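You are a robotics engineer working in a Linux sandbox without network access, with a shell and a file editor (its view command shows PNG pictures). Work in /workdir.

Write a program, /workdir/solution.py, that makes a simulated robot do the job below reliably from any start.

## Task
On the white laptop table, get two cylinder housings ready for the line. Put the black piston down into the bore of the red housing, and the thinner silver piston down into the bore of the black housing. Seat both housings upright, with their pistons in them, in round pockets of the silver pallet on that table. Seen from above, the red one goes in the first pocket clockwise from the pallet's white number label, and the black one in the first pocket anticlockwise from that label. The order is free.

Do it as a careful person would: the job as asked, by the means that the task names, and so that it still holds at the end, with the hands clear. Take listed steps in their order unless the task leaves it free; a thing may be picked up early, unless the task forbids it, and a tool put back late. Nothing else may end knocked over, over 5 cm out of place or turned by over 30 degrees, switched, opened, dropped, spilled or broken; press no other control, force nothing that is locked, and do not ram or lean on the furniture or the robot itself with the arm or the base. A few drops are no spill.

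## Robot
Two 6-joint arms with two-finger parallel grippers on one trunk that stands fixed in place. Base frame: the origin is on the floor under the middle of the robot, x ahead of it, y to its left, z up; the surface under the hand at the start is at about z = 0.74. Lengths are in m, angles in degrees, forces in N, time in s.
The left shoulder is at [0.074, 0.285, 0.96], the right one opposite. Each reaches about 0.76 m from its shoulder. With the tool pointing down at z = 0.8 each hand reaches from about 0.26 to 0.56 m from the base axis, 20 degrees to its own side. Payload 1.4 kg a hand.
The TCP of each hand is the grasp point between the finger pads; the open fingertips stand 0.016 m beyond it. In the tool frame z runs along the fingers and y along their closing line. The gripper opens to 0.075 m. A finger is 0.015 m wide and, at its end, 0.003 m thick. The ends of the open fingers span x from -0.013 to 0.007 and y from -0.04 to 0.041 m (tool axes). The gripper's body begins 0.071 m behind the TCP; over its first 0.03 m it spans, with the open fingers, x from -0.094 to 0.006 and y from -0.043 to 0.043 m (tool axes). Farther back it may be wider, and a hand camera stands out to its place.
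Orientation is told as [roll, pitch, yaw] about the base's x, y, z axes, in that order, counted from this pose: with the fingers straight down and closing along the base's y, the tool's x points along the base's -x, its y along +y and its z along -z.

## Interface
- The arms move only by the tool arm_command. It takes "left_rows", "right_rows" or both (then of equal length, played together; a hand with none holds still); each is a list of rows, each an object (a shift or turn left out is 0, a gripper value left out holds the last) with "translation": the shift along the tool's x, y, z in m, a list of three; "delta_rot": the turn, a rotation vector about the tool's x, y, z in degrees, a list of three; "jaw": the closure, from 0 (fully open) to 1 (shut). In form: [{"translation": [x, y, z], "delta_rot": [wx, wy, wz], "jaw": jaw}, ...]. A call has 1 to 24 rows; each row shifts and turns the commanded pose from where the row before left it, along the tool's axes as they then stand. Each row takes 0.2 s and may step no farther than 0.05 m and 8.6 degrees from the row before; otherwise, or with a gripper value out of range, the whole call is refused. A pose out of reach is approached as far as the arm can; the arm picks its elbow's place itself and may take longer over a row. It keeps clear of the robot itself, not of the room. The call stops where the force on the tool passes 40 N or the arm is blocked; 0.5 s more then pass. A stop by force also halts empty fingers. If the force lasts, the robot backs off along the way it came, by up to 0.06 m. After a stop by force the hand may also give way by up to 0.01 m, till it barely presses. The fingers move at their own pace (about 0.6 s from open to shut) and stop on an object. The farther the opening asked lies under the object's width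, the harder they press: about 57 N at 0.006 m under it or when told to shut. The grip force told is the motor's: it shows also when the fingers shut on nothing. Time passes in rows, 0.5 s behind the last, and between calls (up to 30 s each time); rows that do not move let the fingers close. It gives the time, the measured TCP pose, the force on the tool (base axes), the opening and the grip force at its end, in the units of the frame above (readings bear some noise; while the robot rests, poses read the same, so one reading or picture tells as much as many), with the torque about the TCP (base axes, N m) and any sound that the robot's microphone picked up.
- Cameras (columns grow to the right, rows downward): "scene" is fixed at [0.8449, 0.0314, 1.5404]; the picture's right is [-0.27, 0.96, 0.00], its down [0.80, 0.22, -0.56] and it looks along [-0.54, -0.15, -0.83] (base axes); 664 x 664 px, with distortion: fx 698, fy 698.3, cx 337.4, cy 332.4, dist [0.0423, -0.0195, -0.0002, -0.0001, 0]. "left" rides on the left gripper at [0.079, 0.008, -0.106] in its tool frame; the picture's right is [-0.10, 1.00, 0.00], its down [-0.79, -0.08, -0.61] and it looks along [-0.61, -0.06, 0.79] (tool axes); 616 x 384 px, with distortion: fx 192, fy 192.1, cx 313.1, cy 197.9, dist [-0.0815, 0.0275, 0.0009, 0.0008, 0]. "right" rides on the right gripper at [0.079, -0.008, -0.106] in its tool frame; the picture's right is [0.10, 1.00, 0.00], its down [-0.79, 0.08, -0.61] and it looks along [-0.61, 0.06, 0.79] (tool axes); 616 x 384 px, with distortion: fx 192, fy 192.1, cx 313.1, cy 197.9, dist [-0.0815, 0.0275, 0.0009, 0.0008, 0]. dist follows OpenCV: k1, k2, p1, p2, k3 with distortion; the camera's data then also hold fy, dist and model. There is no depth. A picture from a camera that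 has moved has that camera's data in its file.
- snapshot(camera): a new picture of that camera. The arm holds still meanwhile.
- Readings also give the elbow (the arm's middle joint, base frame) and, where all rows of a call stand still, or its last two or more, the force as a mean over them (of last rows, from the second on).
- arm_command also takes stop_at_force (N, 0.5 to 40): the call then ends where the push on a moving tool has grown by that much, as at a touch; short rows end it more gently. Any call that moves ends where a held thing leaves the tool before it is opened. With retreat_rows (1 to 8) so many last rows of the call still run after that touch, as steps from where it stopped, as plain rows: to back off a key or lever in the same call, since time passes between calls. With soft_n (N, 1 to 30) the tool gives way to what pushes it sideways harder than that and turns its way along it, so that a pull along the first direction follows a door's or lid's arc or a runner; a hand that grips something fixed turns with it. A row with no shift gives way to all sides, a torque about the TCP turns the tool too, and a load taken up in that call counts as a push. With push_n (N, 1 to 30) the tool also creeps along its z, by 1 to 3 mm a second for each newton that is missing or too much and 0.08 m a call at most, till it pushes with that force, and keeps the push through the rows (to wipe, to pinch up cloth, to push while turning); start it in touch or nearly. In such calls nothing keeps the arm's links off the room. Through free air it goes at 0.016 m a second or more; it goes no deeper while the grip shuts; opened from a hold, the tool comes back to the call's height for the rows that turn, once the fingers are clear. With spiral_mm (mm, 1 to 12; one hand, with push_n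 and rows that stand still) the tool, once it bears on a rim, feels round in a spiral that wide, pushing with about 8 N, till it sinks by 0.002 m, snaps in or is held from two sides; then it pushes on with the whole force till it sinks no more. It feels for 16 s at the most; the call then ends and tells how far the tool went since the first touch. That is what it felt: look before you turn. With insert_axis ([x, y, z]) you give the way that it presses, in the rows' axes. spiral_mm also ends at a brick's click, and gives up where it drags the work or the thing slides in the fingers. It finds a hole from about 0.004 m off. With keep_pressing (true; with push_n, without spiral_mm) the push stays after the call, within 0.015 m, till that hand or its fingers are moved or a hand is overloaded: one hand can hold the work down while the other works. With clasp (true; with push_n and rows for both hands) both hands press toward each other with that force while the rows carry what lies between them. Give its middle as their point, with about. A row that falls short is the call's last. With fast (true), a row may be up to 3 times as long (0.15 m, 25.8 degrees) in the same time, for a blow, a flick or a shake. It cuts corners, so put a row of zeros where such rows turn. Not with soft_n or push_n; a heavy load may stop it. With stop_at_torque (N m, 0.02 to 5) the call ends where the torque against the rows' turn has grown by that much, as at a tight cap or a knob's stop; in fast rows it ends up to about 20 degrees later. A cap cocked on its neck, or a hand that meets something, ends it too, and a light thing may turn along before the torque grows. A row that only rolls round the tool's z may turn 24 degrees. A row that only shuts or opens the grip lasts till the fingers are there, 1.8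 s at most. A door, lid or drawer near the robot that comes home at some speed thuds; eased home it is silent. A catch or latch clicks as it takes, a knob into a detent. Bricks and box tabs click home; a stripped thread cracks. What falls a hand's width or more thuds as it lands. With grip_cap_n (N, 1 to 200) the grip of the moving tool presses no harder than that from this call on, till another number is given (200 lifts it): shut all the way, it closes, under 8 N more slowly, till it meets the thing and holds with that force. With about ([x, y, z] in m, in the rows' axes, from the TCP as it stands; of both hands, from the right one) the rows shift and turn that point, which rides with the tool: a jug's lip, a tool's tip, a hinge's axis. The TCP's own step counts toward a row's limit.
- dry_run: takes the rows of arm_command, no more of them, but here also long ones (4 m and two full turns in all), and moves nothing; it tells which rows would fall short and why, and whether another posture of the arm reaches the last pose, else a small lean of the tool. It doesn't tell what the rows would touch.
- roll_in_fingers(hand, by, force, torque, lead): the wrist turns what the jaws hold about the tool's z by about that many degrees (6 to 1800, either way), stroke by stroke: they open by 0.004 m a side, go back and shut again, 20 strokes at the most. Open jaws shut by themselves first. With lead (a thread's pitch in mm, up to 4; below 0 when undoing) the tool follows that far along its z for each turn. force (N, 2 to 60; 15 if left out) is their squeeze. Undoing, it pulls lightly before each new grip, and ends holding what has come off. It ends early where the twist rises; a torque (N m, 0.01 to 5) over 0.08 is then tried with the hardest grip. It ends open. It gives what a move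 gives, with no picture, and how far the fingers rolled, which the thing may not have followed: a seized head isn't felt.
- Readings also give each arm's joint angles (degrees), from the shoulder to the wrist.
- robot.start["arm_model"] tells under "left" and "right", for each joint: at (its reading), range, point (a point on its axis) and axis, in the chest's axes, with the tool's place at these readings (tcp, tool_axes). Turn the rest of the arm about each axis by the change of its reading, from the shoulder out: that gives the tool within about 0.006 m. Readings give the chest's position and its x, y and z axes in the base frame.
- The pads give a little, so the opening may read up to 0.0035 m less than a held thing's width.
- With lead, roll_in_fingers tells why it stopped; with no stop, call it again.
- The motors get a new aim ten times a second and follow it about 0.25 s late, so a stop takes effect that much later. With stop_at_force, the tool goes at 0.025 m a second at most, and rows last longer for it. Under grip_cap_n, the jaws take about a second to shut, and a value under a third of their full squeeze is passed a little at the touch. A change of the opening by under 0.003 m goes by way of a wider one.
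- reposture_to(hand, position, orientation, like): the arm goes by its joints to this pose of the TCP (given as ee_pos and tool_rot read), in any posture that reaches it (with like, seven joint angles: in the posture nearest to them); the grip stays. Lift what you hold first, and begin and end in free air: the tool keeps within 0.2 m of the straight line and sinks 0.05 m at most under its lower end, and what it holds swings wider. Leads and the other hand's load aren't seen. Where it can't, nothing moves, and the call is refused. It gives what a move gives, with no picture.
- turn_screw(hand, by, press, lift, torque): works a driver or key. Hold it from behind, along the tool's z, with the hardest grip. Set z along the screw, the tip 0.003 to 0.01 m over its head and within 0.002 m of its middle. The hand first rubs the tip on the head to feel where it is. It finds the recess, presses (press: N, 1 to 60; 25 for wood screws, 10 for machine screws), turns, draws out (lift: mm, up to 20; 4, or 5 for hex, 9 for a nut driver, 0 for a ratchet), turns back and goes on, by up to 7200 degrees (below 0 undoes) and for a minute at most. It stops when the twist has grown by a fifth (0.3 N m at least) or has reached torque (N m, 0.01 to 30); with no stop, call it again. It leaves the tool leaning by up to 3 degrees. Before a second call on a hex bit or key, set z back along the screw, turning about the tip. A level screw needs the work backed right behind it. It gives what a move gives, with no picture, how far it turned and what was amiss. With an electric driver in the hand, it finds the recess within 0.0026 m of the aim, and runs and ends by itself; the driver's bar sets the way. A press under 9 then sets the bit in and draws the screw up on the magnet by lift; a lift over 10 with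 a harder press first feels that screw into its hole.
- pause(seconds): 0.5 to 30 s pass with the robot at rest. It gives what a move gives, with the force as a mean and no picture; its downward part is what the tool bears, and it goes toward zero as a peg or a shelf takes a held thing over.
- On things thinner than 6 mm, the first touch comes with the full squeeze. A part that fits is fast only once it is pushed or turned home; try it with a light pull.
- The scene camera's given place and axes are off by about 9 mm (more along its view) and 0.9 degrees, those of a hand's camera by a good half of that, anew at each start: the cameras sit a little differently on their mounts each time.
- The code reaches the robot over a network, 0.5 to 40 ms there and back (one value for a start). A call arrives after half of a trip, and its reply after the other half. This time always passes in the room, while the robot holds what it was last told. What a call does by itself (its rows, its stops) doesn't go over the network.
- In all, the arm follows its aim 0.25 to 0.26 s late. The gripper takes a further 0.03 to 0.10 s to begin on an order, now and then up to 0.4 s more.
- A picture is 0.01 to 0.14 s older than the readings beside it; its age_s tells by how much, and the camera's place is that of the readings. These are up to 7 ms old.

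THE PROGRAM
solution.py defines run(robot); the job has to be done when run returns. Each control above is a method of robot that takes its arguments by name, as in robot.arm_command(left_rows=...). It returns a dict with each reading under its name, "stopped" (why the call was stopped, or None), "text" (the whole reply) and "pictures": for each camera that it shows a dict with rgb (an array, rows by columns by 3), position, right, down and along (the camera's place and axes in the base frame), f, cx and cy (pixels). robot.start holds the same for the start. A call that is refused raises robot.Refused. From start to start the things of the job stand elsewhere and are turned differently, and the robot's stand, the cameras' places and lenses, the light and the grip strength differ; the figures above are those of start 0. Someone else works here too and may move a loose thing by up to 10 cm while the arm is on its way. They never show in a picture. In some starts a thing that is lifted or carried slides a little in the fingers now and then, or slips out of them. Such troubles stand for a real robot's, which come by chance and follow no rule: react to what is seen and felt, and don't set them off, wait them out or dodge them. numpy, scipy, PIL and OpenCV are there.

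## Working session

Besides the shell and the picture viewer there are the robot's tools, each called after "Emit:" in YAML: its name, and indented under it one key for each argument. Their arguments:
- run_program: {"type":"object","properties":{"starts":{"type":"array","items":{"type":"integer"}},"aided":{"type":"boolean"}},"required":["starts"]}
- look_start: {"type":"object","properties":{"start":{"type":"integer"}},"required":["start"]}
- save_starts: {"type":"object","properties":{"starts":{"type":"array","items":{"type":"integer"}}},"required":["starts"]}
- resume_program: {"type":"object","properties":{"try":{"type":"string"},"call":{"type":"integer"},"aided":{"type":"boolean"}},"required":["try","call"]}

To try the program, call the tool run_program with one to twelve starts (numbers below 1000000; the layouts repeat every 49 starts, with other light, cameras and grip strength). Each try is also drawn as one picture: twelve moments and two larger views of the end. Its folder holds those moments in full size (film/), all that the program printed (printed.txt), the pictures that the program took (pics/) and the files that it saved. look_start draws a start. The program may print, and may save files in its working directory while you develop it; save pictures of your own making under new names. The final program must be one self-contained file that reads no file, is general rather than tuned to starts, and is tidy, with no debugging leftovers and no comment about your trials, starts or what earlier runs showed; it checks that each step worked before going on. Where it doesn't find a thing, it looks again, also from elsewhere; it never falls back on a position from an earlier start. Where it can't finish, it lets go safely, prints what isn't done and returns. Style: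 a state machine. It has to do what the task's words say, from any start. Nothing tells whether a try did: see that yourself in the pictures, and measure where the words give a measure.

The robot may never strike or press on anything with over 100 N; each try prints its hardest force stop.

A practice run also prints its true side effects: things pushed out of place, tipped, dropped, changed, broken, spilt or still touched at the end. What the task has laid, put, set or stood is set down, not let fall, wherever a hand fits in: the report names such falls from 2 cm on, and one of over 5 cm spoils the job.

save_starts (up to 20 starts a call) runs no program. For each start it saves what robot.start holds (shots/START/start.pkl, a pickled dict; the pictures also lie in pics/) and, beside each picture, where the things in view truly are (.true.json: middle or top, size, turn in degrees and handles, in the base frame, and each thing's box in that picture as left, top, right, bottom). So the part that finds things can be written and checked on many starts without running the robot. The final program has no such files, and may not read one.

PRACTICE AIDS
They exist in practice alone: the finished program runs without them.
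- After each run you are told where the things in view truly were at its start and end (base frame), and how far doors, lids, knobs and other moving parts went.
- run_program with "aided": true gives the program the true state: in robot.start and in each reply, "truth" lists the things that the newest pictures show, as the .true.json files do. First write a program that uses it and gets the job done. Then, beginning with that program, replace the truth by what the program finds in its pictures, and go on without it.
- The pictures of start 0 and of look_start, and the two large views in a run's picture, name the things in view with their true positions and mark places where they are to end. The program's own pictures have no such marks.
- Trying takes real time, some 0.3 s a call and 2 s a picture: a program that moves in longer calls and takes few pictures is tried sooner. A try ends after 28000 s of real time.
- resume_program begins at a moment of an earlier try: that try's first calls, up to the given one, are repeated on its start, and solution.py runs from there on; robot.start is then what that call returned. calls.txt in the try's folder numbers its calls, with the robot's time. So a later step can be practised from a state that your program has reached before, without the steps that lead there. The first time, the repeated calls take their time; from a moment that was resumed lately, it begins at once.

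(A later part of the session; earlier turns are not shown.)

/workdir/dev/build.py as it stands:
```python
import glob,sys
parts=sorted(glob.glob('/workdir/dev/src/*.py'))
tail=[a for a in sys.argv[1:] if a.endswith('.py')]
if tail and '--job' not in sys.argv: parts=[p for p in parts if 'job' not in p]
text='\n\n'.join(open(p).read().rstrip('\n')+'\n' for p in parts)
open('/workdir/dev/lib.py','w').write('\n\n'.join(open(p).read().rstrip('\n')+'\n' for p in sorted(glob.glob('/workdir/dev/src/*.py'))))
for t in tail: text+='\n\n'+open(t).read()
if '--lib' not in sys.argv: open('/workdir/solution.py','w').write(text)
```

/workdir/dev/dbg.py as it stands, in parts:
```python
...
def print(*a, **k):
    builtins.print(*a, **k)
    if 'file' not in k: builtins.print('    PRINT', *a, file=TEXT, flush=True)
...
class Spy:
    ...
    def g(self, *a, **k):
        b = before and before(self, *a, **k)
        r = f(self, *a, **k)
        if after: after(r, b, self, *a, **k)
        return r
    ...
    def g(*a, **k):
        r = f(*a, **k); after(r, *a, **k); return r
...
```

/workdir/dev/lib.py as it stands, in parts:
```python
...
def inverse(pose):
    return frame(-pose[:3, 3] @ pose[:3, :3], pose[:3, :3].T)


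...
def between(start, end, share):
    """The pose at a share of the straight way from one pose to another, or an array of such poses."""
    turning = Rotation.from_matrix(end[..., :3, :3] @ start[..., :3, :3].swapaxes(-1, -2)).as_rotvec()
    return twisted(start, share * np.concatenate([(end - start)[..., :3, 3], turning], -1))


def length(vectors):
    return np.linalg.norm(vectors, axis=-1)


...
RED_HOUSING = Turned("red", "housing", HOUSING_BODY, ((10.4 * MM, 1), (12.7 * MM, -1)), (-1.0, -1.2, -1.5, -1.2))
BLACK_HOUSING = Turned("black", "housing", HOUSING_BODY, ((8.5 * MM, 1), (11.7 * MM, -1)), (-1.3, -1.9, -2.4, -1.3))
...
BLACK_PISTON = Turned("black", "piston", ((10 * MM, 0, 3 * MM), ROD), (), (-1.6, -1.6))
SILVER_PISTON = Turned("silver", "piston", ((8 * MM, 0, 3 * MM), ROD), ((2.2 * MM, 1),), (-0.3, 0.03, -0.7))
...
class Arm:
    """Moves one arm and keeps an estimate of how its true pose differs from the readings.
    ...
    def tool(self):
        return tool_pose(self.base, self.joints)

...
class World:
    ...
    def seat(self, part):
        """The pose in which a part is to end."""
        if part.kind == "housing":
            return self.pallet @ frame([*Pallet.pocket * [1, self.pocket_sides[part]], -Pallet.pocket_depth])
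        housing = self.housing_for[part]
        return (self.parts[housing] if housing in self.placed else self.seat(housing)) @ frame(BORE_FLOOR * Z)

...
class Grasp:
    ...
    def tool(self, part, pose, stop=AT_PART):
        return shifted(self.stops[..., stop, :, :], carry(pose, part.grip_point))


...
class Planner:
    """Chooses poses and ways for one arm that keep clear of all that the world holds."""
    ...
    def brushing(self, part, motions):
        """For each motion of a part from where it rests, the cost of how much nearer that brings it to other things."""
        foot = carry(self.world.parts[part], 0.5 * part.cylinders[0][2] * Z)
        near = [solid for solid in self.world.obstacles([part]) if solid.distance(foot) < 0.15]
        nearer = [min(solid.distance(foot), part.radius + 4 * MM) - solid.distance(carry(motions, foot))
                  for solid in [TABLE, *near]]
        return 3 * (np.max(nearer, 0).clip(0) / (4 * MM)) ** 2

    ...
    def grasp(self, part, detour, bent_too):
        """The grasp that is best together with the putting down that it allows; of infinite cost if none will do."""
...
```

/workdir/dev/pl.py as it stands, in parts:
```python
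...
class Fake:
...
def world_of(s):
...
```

```bash
cd /workdir/dev; grep -h -A6 "^def inverse\|^def carry" src/*.py; python build.py --lib; cat > /tmp/v.py <<'EOF'
from pl import *
for s in map(int,sys.argv[1:]):
    W=world_of(s);R=Fake(s);A=Arm(R,'right');o=f'{s:2d}';t0=time.time()
    base=A.base;order=sorted((RED_HOUSING,BLACK_HOUSING),key=lambda p:-length((W.seat(p)[:3,3]-base)[:2]))+[BLACK_PISTON,SILVER_PISTON]
    for p in order:
        P=Planner(A,W);g=P.grasp(p,6,False)
        b=0
        if np.isfinite(g.cost):
            T=[g.tool(p,W.parts[p],k) for k in range(3)];b=P.brushing(p,np.array([between(T[2],T[1],.5),T[1],T[0]])@inverse(T[2])).max()
        o+=f" |{p.colour[0]}{p.kind[0]} {g.cost:.1f}"+(f" b{b:.1f}" if b>.05 else '')
        W.parts[p]=W.seat(p)
    print(o,f'{time.time()-t0:.0f}s',flush=True)
EOF
(PYTHONPATH=.:$PYTHONPATH python /tmp/v.py 0 1 6 9 14 15 17 18 > /tmp/o1 2>&1 &  PYTHONPATH=.:$PYTHONPATH python /tmp/v.py 23 31 36 37 44 12 40 47 > /tmp/o2 2>&1; wait); cat /tmp/o1 /tmp/o2; python build.py dbg.py --job
```

```text
def inverse(pose):
    return frame(-pose[:3, 3] @ pose[:3, :3], pose[:3, :3].T)


def carry(pose, points):
    """Points given in the frame `pose`, in the frame that `pose` is given in."""
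    return np.asarray(points) @ pose[:3, :3].T + pose[:3, 3]


def shifted(pose, shift):
    return frame(pose[..., :3, 3] + shift, pose[..., :3, :3])
Traceback (most recent call last):
  File "/tmp/v.py", line 6, in <module>
    P=Planner(A,W);g=P.grasp(p,6,False)
                     ~~~~~~~^^^^^^^^^^^
  File "/workdir/dev/lib.py", line 1581, in grasp
    for grasp in self.grasps(part, skew) if skew_cost(part, skew) + 1 < best.cost else []:
                 ~~~~~~~~~~~^^^^^^^^^^^^
  File "/workdir/dev/lib.py", line 1534, in grasps
    costs = self.grasp_costs(part, Grasp(0, stops)) + shallow + 0.07 * slant
            ~~~~~~~~~~~~~~~~^^^^^^^^^^^^^^^^^^^^^^^
  File "/workdir/dev/lib.py", line 1516, in grasp_costs
    + self.brushing(part, np.r_[way_in, far[None]] @ inverse(at_part)).max(0)
                                                     ~~~~~~~^^^^^^^^^
  File "/workdir/dev/lib.py", line 46, in inverse
    return frame(-pose[:3, 3] @ pose[:3, :3], pose[:3, :3].T)
                 ~~~~~~~~~~~~~^~~~~~~~~~~~~~
ValueError: matmul: Input operand 1 has a mismatch in its core dimension 0, with gufunc signature (n?,k),(k,m?)->(n?,m?) (size 3 is different from 4)
Traceback (most recent call last):
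  File "/tmp/v.py", line 6, in <module>
    P=Planner(A,W);g=P.grasp(p,6,False)
                     ~~~~~~~^^^^^^^^^^^
  File "/workdir/dev/lib.py", line 1581, in grasp
    for grasp in self.grasps(part, skew) if skew_cost(part, skew) + 1 < best.cost else []:
                 ~~~~~~~~~~~^^^^^^^^^^^^
  File "/workdir/dev/lib.py", line 1534, in grasps
    costs = self.grasp_costs(part, Grasp(0, stops)) + shallow + 0.07 * slant
            ~~~~~~~~~~~~~~~~^^^^^^^^^^^^^^^^^^^^^^^
  File "/workdir/dev/lib.py", line 1516, in grasp_costs
    + self.brushing(part, np.r_[way_in, far[None]] @ inverse(at_part)).max(0)
                                                     ~~~~~~~^^^^^^^^^
  File "/workdir/dev/lib.py", line 46, in inverse
    return frame(-pose[:3, 3] @ pose[:3, :3], pose[:3, :3].T)
                 ~~~~~~~~~~~~~^~~~~~~~~~~~~~
ValueError: matmul: Input operand 1 has a mismatch in its core dimension 0, with gufunc signature (n?,k),(k,m?)->(n?,m?) (size 3 is different from 4)
```

```bash
cd /workdir/dev; grep -n "brushing" -n src/*.py; wc -l src/*.py
```

```text
src/60_plan.py:304:    def brushing(self, part, motions):
src/60_plan.py:325:                           + self.brushing(part, np.r_[way_in, far[None]] @ inverse(at_part)).max(0)
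   113 src/00_head.py
    77 src/10_kinematics.py
   188 src/20_edges.py
   293 src/30_shapes.py
   208 src/40_arm.py
   173 src/50_find.py
   125 src/55_world.py
   404 src/60_plan.py
   206 src/65_watch.py
   596 src/70_job.py
  2383 total
```

```bash
cd /workdir/dev; cat src/60_plan.py
```

```text
# ---------------------------------------------------------------- planning
# A hold is the pose of a held part in the tool frame. The pads keep the part's axis in their plane, so a
# hold has one angle, its lean: how far the fingers lean from the vertical when the part is upright.

OPENING = {"housing": 56 * MM, "piston": 24 * MM}
RELEASE = {"housing": 56 * MM, "piston": 12 * MM}                   # wider, fingers in a bore would grip it from inside
FINGERTIP_Z = 16 * MM
FAR, NEAR, AT_PART = range(3)                                       # the stops on the way to a grasp
STAND_OFFS = np.array([60, 28, 0]) * MM

# Spheres (x, y, z, radius in mm) that fill a finger, with y counted outward from its pad, and the hand.
FINGER_SPHERES = np.array(
    [(x, size, z, size) for xs, z, size in (((-1, 5), 14.5, 1.7), ((-7, -1, 4.5), 8, 2.3), ((-16, -6, 4), 0, 2.8),
                                            ((-25, -11, 3), -11, 4), ((-35, -16, 2), -24, 5.5), ((-49, -24, 0), -39, 8),
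                                            ((-84, -62, -32, -2), -57, 11)) for x in xs]) * MM
HAND_SPHERES = np.array(
    [(x, y, -77, 11) for x in (-83, -63, -43, -23, -3) for y in (-33, -11, 11, 33) if abs(y) > 20 or abs(x + 43) > 30]
    + [(x, y, z, 3) for x in (-91, 4) for y in (-40, 40) for z in (-73, -84)]
    + [(-44, 0, z, 31) for z in (-105, -130)] + [(-80, 0, -96, 17)] + [(x, 0, -124, 7) for x in range(0, 75, 15)]) * MM
CAMERA_SPHERE = np.array([0, 0, -18, 19]) * MM

# A part goes into its hole tilted: it lands short of the hole and slides toward its low edge till that edge
# finds the far wall. Each step gives its foot's place ahead of and above the pocket's floor or the bore's mouth,
# and the share of the tilt. From the landing on they aim beyond what the part can reach, so the soft arm presses.
SLIDES = {"housing": np.array([(-7, 14, 1), (-7, 1, 1), (0, -1, 1), (7, -2, 1), (3, -5, 0)]) * [MM, MM, 1],
          "piston": np.array([(-6, 10, 1), (-6, -3, 1), (1, -6, 1), (4, -10, 1), (0.5, -10, 0.35)]) * [MM, MM, 1]}
SLIDE_TILTS = {"housing": {8: 0, -8: 8}, "piston": {20: 0, 12: 0.3, 28: 0.3, -14: 7}}         # degrees: cost
SKEWS = {"housing": np.radians([0, 8]), "piston": np.radians([0, 8, 16, 25, 35, 45])}
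CLEAR_OF_DISC = np.radians([-80, 125])                              # at other leans the pads meet a piston's disc first
DETOUR_COST = 6.0
# The ranges of a bent grasp: the tool's azimuth, lean and roll; where the pads meet the part, across and from their
# tips; the slant of the first draw back; and the shift and the turn of the second.
BENT_GRASP = np.r_[np.radians([(-200, 200), (0, 75), (-200, 200)]), np.array([(-7, 3), (3, 6)]) * MM,
                   np.radians([(-80, 80)]), np.array([(-70, 70), (-70, 70), (0, 70)]) * MM, np.radians([(-25, 25)] * 3)]
HARD_GRASP, RISKY_GRASP, HOPELESS_GRASP = 6.0, 12.0, 60.0           # costs
# The open fingers straddle the top of the laptop's lid. The far pad draws it forward and the near fingertip pushes
# it back: for each way, the point of the tool and the point of the lid that touch.
LID_TOUCHES = {-1: np.array([(0, 37.5, -14), (0, 245, 7)]) * MM, 1: np.array([(0, -37.5, 16), (0, 228, -5)]) * MM}
LID_PLAY = 4 * DEG                                                  # how far short of the lid the fingers come and go


def skew_cost(part, skew):
    return (skew / (12 * DEG if part.kind == "piston" else 9 * DEG)) ** 2


def lean_of(axes_in_tool):
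    return np.arctan2(-axes_in_tool[..., 0], -axes_in_tool[..., 2])


def hold_with(origin, lean):
    return frame(origin, tool_axes(0, lean, 0).T)


def squared_up(part, hold):
    """The hold as the closed pads make it: centred between them, with the part's axis in their plane."""
    turned = hold_with(np.zeros(3), lean_of(hold[:3, 2]))
    return shifted(turned, carry(hold, part.grip_point) * [1, 0, 1] - carry(turned, part.grip_point))


def finger_height(hold):
    """How far the fingertips stay above the foot of a held part."""
    return carry(inverse(hold), Fingers.corners)[:, 2].min()


def load_spheres(part, hold):
    """Spheres that fill a held part, in the tool frame."""
    size = 4 * MM
    around = (part.radius - size) * heading(np.arange(8) * 45 * DEG)
    levels = (size,) if part.kind == "piston" else (size, part.height - size)
    points = np.vstack([around + z * Z for z in levels])
    return np.c_[carry(hold, points), np.full(len(points), size)]


@dataclass
class Grasp:
    cost: float
    stops: np.ndarray           # poses of the tool on the way in, counted from the part's grip point

    @property
    def axes(self):
        return self.stops[..., AT_PART, :3, :3]

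    def tool(self, part, pose, stop=AT_PART):
        return shifted(self.stops[..., stop, :, :], carry(pose, part.grip_point))


@dataclass
class Slide:
    cost: float
    spin: float                 # bearing of the hand
    plane: float                # bearing of the plane in which the arm bends
    tilt: float

    def tool(self, hold, target, step):
        ahead, up, share = step
        origin = target + np.asarray(np.sign(self.tilt) * ahead)[..., None] * heading(self.plane) + up * Z
        axes = turns(Z, self.plane) @ turns(Y, share * self.tilt) @ turns(Z, self.spin - self.plane)
        return frame(origin, axes) @ inverse(hold)

    def progress(self, foot, target):
        """How far a part's foot is ahead of and above the target."""
        return np.sign(self.tilt) * (foot - target) @ heading(self.plane), (foot - target)[2]


@dataclass
class SetDown:
    cost: float
    pose: np.ndarray            # of the part as it touches the table


@dataclass
class Stroke:
    axes: np.ndarray            # of the tool in the cell's frame, while the lid is upright
    on_tool: np.ndarray
    on_lid: np.ndarray

    def tool(self, cell, angle, clear=0.0):
        """The tool's pose for an angle of the lid, with which it turns a little; `clear` draws it back."""
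        axes = turns(X, 0.3 * (angle - 90 * DEG)) @ self.axes
        touch = carry(Laptop(angle).lid, self.on_lid)
        return cell @ frame(touch - np.einsum("...ij,...j", axes, self.on_tool + clear * Z), axes)

    def angle(self, cell, tool):
        """The angle of the lid if the finger bears on it."""
        touch = carry(inverse(cell) @ tool, self.on_tool) - Laptop.hinge
        return bearing(touch[1:]) - bearing(self.on_lid[1:])


class Planner:
    """Chooses poses and ways for one arm that keep clear of all that the world holds."""

    def __init__(self, arm, world):
        self.arm, self.world = arm, world

    def strain(self, postures, opening, margins, without=(), load=np.zeros((0, 4)), near_lid=False):
        """Cost of postures for coming near things and joint limits; infinite where they touch or are out of reach.

        `margins` are the gaps wished for at the fingers with their load, and at the rest of the arm.
        """
        costs = joint_strain(postures - self.arm.offsets[:6])
        for stop in self.arm.stopped_at:
            costs += 4 * np.nan_to_num(np.exp(-0.5 * (length(postures - stop) / (8 * DEG)) ** 2))
        valid = np.isfinite(costs)
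        links = link_frames(self.arm.base, postures[valid])
        fingers = [(FINGER_SPHERES + [0, opening / 2, 0, 0]) * [1, side, 1, 1] for side in (-1, 1)]
        camera = np.r_[carry(self.arm.mount, CAMERA_SPHERE[:3]), CAMERA_SPHERE[3]]
        forearm = [(x, 0, FOREARM[2], 0.048) for x in np.linspace(0, FOREARM[0], 5)]
        wrist = [(0, 0, 0, 0.046)] + [(WRIST_LINK, 0, z, 0.036) for z in (0, 0.03, 0.058)]
        groups = [(links[-1], np.vstack([*fingers, load]), margins[0]),
                  (links[-1], np.vstack([HAND_SPHERES, camera]), margins[1]),
                  (links[2], np.array(forearm), margins[1]), (links[3], np.array(wrist), margins[1])]
        solids = [TABLE, *self.world.obstacles(without)] + [self.world.lid_zone()] * (not near_lid)
        lack = np.zeros((len(solids), valid.sum()))
        for (origins, axes), spheres, wished in groups:
            middle = spheres[:, :3].mean(0)
            size = (length(spheres[:, :3] - middle) + spheres[:, 3]).max()
            for solid, worst in zip(solids, lack):
                near = solid.distance(origins + axes @ middle) < size + wished
                gaps = solid.distance(origins[near, None] + spheres[:, :3] @ axes[near].swapaxes(1, 2)) - spheres[:, 3]
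                worst[near] = np.maximum(worst[near], 1 - gaps.min(1) / wished)
        costs[valid] += np.sum(3 * lack ** 2 + 30 * (lack - 0.7).clip(0) + 1000 * (lack - 1).clip(0), 0)
        return costs

    def close_strain(self, tools, opening, most=25, **options):
        """The strain of tool poses for work close to things, with a preference for a straight wrist."""
        postures = solve_joints(self.arm.base, tools)
        costs = self.strain(postures, opening, (8 * MM, 20 * MM), **options)
        costs += np.nan_to_num(0.5 * postures[..., WRIST_YAW] ** 2 + 0.15 * postures[..., ROLL] ** 2)
        return np.where(costs < most, costs, np.inf)

    def way(self, goal, margin, load):
        """Postures from here to a goal, or None. Where the direct way is narrow, the arm is lifted at the shoulder."""
        start, best = self.arm.joints, None
        strain = functools.partial(self.strain, opening=self.arm.width, margins=(margin, margin + 10 * MM), load=load)
        least = max(60, 1.2 * strain(start[None])[0])
        for lift in np.outer([0, 20, 40, 60], np.eye(6)[SHOULDER]) * DEG:
            corners = [start, start - lift, goal - lift, goal] if lift.any() else [start, goal]
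            postures, worst = self.way_through(corners, strain)
            if worst < least:
                best, least = postures, worst - 3
            if least < 8:
                break
        return best

    def way_through(self, corners, strain):
        """The straight way in joint angles through postures, raised or drawn in where need be; and its worst strain."""
        arm = self.arm
        stretches = [arm.rows_to(start, end, 0.55) for start, end in zip(corners, corners[1:])]
        line = np.vstack([corners[0], *stretches, corners[-1]])
        rises = np.array([0, 10, 20, 32, 46, 62, 80, 100, 125, 155, 190, 230]) * MM
        pulls = np.array([0, 20, 45, 80, 125]) * MM
        shifts = rises[:, None, None] * Z - pulls[:, None] * heading(line[:, SWING])[:, None, None]
        tools = shifted(tool_pose(arm.base, line)[:, None, None], shifts)
        postures = solve_joints(arm.base, tools)
        postures[:, 0, 0] = line
        costs = strain(postures)
        costs[[0, -1], 0, 0] = 0
        nodes, edges = np.arange(costs.size).reshape(costs.shape), []
        for step in itertools.product((0, 1), (-1, 0, 1), (-1, 0, 1)):
            here, there = (tuple(slice(max(sign * d, 0), n + min(sign * d, 0)) for d, n in zip(step, costs.shape))
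                           for sign in (-1, 1))
            distance = length(tools[there][..., :3, 3] - tools[here][..., :3, 3]) + 0.01
            weight = distance * (1 + costs[here] + costs[there])
            edges.append(np.stack([weight, nodes[here], nodes[there]]).reshape(3, -1))
        weights, starts, ends = np.hstack(edges)[:, np.isfinite(np.hstack(edges)[0])]
        graph = sparse.csr_matrix((weights, (starts.astype(int), ends.astype(int))), (costs.size,) * 2)
        before, route = dijkstra(graph, indices=0, return_predecessors=True)[1], [nodes[-1, 0, 0]]
        while route[-1] > 0:
            route.append(before[route[-1]])
        if route[-1] < 0:
            return None, np.inf
        return list(postures.reshape(-1, 6)[route[-2::-1]]), costs.flat[route].max()

    def viewpoint(self, target, distance, lean, roll, side, margin, load):
        """A posture from which the hand's camera sees a place from about this distance, or None.

        `side` is how far the hand is wished to point aside from the line from the shoulder to the place.
        """
        arm = self.arm
        rolls = [0] if len(load) else span(60 * DEG, 30 * DEG)
        aside, leans, rolled, farther = grid(span(90 * DEG, 15 * DEG), np.arange(-20, 51, 5) * DEG, rolls,
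                                             [1, 1.2, 1.5, 1.9]).T
        axes = tool_axes(bearing(target - arm.base) + aside, leans, roll + rolled)
        sights = (axes @ unit(np.array([-0.33, 0, 1]))) * distance * farther[:, None]
        postures = solve_joints(arm.base, frame(target - sights - axes @ arm.mount[:3, 3], axes))
        costs = self.strain(postures, arm.width, (margin, margin), load=load)
        costs += (aside - side) ** 2 + 3 * (leans - lean) ** 2 + 3 * rolled ** 2 + 2 * (farther - 1)
        costs += 12 * screened(self.world.obstacles(), target - sights, target)
        return postures[costs.argmin()] if costs.min() < 16 else None

    def slide(self, part, hold):
        """The best way to slide a part that is held so into its place, or None."""
        target = self.entry(part)
        aside, tilts = grid(span(100 * DEG, 10 * DEG), list(SLIDE_TILTS[part.kind])).T
        spins = bearing(target - self.arm.base) + aside
        upright = solve_joints(self.arm.base, frame(target, turns(Z, spins)) @ inverse(hold), stretch=True)
        planes = np.nan_to_num(upright[:, SWING])
        slides, steps = Slide(0, spins, planes, tilts * DEG), SLIDES[part.kind]
        sunk = steps[-1] * [0, part.kind == "piston", 1]
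        without = [part, self.world.housing_for.get(part)]
        costs = np.max([self.close_strain(slides.tool(hold, target, step), OPENING[part.kind], without=without)
                        for step in (steps[0] + [0, 0.02, 0], steps[0], steps[0] + [0.015, -0.009, 0], sunk)], 0)
        lean = lean_of(hold[:3, 2]) - tilts * DEG
        costs += [SLIDE_TILTS[part.kind][tilt] for tilt in tilts] + 2 * (lean - 15 * DEG) ** 2 + 0.5 * aside ** 2
        costs += (min(lean_of(hold[:3, 2]) / DEG + 8, 0) / 6) ** 2      # the camera would look along the part's axis
        best = costs.argmin()
        return Slide(costs[best], spins[best], planes[best], tilts[best] * DEG) if np.isfinite(costs[best]) else None

    def entry(self, part):
        """The place from which the steps of a part's slide are counted."""
        seat = self.world.seat(part)[:3, 3]
        return seat if part.kind == "housing" else seat + (RED_HOUSING.height - BORE_FLOOR) * Z

    def free_spots(self, part):
        """A few places on the table, well within reach, where a part can be set down and taken again."""
        spots = carry(self.world.cell, grid(np.arange(0.06, 0.35, 0.02), np.arange(-0.06, 0.39, 0.02), [0.005]))
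        gaps = np.min([solid.distance(spots) for solid in self.world.obstacles([part])], 0) - part.radius
        costs = 30 * (0.05 - gaps).clip(0) + 6 * np.abs(length((spots - self.arm.base)[:, :2]) - 0.41)
        chosen = []
        for spot in spots[np.argsort(costs)][np.sort(costs) < 1.5]:
            if all(length(spot - other) > 0.07 for other in chosen):
                chosen.append(spot)
        return chosen[:4]

    def set_down(self, part, hold):
        """The best way to put a held part on the table: so that it comes to stand upright, or else on its side."""
        lying = part.lying_tilt
        options = [(tilt * DEG, (tilt / 20) ** 2) for tilt in range(-30, 31, 10)]
        options += [(-lying, DETOUR_COST), (lying, DETOUR_COST)]
        poses, costs = [], []
        for rank, spot in enumerate(self.free_spots(part)):
            for (tilt, cost), aside in itertools.product(options, span(150 * DEG, 30 * DEG)):
                axes = turn((bearing(spot - self.arm.base) + aside) * Z) @ turn(tilt * Y)
                poses.append(frame(part.resting(spot, axes[:, 2], TABLE_Z)[:3, 3], axes))
                costs.append(cost + 0.1 * rank + (abs(tilt) == lying) * abs(np.cos(aside)))
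        if not poses:
            return None
        tools = np.array(poses) @ inverse(hold)
        costs += np.max([self.close_strain(shifted(tools, up * Z), OPENING[part.kind], without=[part])
                         for up in (0, 0.04)], 0)
        return SetDown(costs.min(), poses[costs.argmin()]) if np.isfinite(costs.min()) else None

    def stroke(self, start, goal):
        """The best way to swing the laptop's lid from one angle to another, or None."""
        way = np.sign(goal - start)
        along, leans, sides = grid(np.arange(-330, -20, 20) * MM, np.arange(15, 46, 3) * DEG, [-1, 1]).T
        on_tool, on_lid = LID_TOUCHES[way]
        strokes = Stroke(tool_axes(-90 * DEG, leans, sides * 90 * DEG), on_tool + np.outer(sides - 1, on_tool * Y),
                         on_lid + np.outer(along, X))
        tools = [strokes.tool(self.world.cell, angle, clear)
                 for angle in np.linspace(start - way * LID_PLAY, goal, 5) for clear in (0, STAND_OFFS[FAR])]
        costs = self.close_strain(np.array(tools), FULL_OPEN, without=[Screen], near_lid=True).max(0) + 10 * leans ** 2
        best = costs.argmin()
        if np.isfinite(costs[best]):
            return Stroke(strokes.axes[best], strokes.on_tool[best], strokes.on_lid[best])
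        return None

    def blindness(self, tools, place, opening):
        """For each pose of the tool, the share of a small thing at a place that the hand's camera would not see."""
        in_tool = (ball(place, 8 * MM) - tools[:, None, :3, 3]) @ tools[:, :3, :3]
        behind_things = screened(self.world.obstacles(), (tools @ self.arm.mount)[:, :3, 3], place)
        return np.maximum(behind_things, 1 - self.arm.would_show(in_tool, opening).mean(-1))

    def brushing(self, part, motions):
        """For each motion of a part from where it rests, the cost of how much nearer that brings it to other things."""
        foot = carry(self.world.parts[part], 0.5 * part.cylinders[0][2] * Z)
        near = [solid for solid in self.world.obstacles([part]) if solid.distance(foot) < 0.15]
        nearer = [min(solid.distance(foot), part.radius + 4 * MM) - solid.distance(carry(motions, foot))
                  for solid in [TABLE, *near]]
        return 3 * (np.max(nearer, 0).clip(0) / (4 * MM)) ** 2

    def grasp_costs(self, part, grasps, most=25):
        """What each of an array of grasps costs at the part, on the way in and out, for a poor view and if skew."""
        pose, opening = self.world.parts[part], OPENING[part.kind]
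        strain = functools.partial(self.close_strain, most=most, without=[part], near_lid=True)
        costs = strain(grasps.tool(part, pose), opening)
        if part.kind == "piston":
            costs[np.digitize(lean_of(pose[:3, 2] @ grasps.axes), CLEAR_OF_DISC) != 1] = np.inf
        left = np.isfinite(costs)
        if left.any():
            far, near, at_part = (grasps.tool(part, pose, stop)[left] for stop in (FAR, NEAR, AT_PART))
            way_in = np.array([between(at_part, near, 0.5), *(between(near, far, third / 3) for third in range(3))])
            costs[left] = (np.maximum(costs[left], strain(at_part, part.grip_width))
                           + 0.7 * strain(way_in, opening).max(0) + 0.3 * strain(far, opening, near_lid=False)
                           + self.brushing(part, np.r_[way_in, far[None]] @ inverse(at_part)).max(0)
                           + 1.5 * self.blindness(near, part.middle(pose), opening)
                           + 12 * self.blindness(far, part.middle(pose), opening))
        for failed in self.world.failed_grips[part]:
            costs += 1.5 * np.exp(4 * (np.sum(grasps.axes * failed, (1, 2)) - 3))
        return costs + skew_cost(part, np.arcsin(grasps.axes[:, :, 1] @ pose[:3, 2]))

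    def grasps(self, part, skew):
        """For each lean at which a part can be taken, the best straight grasp whose closing line is so skew to it."""
        pose, found = self.world.parts[part], {}
        aside, leans, skews = grid(span(175 * DEG, 7 * DEG), span(145 * DEG, 5 * DEG), sorted({-skew, skew})).T
        spins = bearing(pose[:3, 3] - self.arm.base) + aside
        axes = upright_to(pose[:3, 2]) @ turns(Z, spins) @ turns(X, skews) @ tool_axes(0, leans, 0)
        downward = axes[:, 2, 2] < -0.45
        axes, leans = axes[downward, None], leans[downward]
        for (bite, shallow), slant in itertools.product(((6 * MM, 0), (3 * MM, 1.5)), (0, 3)):
            away = unit(Z - slant * axes[..., 2] - axes[..., 1] * axes[..., 2:, 1])
            stops = frame(STAND_OFFS[:, None] * away - axes[..., 2] * (FINGERTIP_Z - bite), axes)
            costs = self.grasp_costs(part, Grasp(0, stops)) + shallow + 0.07 * slant
            for index in np.flatnonzero(np.isfinite(costs)):
                if leans[index] not in found or costs[index] < found[leans[index]].cost:
                    found[leans[index]] = Grasp(costs[index], stops[index])
        return sorted(found.values(), key=lambda grasp: grasp.cost)

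    def bent_grasps(self, part, choices):
        """The grasps and bent ways in that rows of choices, within BENT_GRASP, stand for; each with its cost."""
        azimuth, lean, roll, off_middle, bite, slant = choices[:, :6].T
        axes = tool_axes(azimuth, lean, roll)
        at_part = frame(-off_middle[:, None] * axes[..., 0] - (FINGERTIP_Z - bite)[:, None] * axes[..., 2], axes)
        near = shifted(at_part, -STAND_OFFS[NEAR] * (axes @ turns(Y, slant))[..., 2])
        grasps = Grasp(0, np.stack([twisted(near, choices[:, 6:]), near, at_part], 1))
        costs = self.grasp_costs(part, grasps, np.inf)
        costs += 0.5 * (6 * MM - bite) / MM + (off_middle / (4 * MM)) ** 2 + np.sum(choices[:, 9:] ** 2, 1) / 0.3
        return replace(grasps, cost=costs)

    def bent_grasp(self, part, seed):
        """A grasp for a narrow place, found by scattering tries ever more closely round the best ones so far."""
        random, (low, high) = np.random.default_rng(seed), BENT_GRASP.T
        choices = random.uniform(low, high, (40000, len(low)))
        for spread in np.geomspace(0.15, 0.01, 30):
            grasps = self.bent_grasps(part, choices)
            order = np.argsort(grasps.cost)[:25]
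            steps = random.normal(0, spread, (500, len(low))) * (high - low) * (random.random((500, len(low))) < 0.35)
            choices = np.r_[choices[order], (random.choice(choices[order], 500) + steps).clip(low, high)]
        return Grasp(grasps.cost[order[0]], grasps.stops[order[0]])

    def onward(self, part, hold, detour):
        """The better of sliding a held part into its place and setting it down for a new grip, or None."""
        slide = self.slide(part, hold)
        if slide and slide.cost < detour:
            return slide
        down = self.set_down(part, hold)
        steps = [slide, down and replace(down, cost=down.cost + detour)]
        return min(filter(None, steps), key=lambda step: step.cost, default=None)

    def with_onward(self, part, grasp, detour):
        """The grasp with the cost of the best putting down that it allows added to its own."""
        pose = self.world.parts[part]
        step = self.onward(part, squared_up(part, inverse(grasp.tool(part, pose)) @ pose), detour)
        return replace(grasp, cost=grasp.cost + (step.cost if step else np.inf))

    def grasp(self, part, detour, bent_too):
        """The grasp that is best together with the putting down that it allows; of infinite cost if none will do."""
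        best, by_cost = Grasp(np.inf, None), operator.attrgetter("cost")
        for skew in SKEWS[part.kind]:
            for grasp in self.grasps(part, skew) if skew_cost(part, skew) + 1 < best.cost else []:
                if grasp.cost < best.cost:
                    best = min(best, self.with_onward(part, grasp, detour), key=by_cost)
        if bent_too and best.cost > HARD_GRASP + detour:
            grasp = min((self.bent_grasp(part, seed) for seed in range(3)), key=by_cost)
            if grasp.cost < HOPELESS_GRASP:
                best = min(best, self.with_onward(part, grasp, detour), key=by_cost)
        return best

    def still_suits(self, grasp, part, planned):
        """Whether a grasp that was planned for one pose of a part will do for the pose that it has now."""
        pose = self.world.parts[part]
        if length(pose[:3, 3] - planned[:3, 3]) > 20 * MM or angle_between(pose[:3, 2], planned[:3, 2]) > 6 * DEG:
            return False
        return self.grasp_costs(part, replace(grasp, stops=grasp.stops[None]), np.inf)[0] < grasp.cost + 3
```

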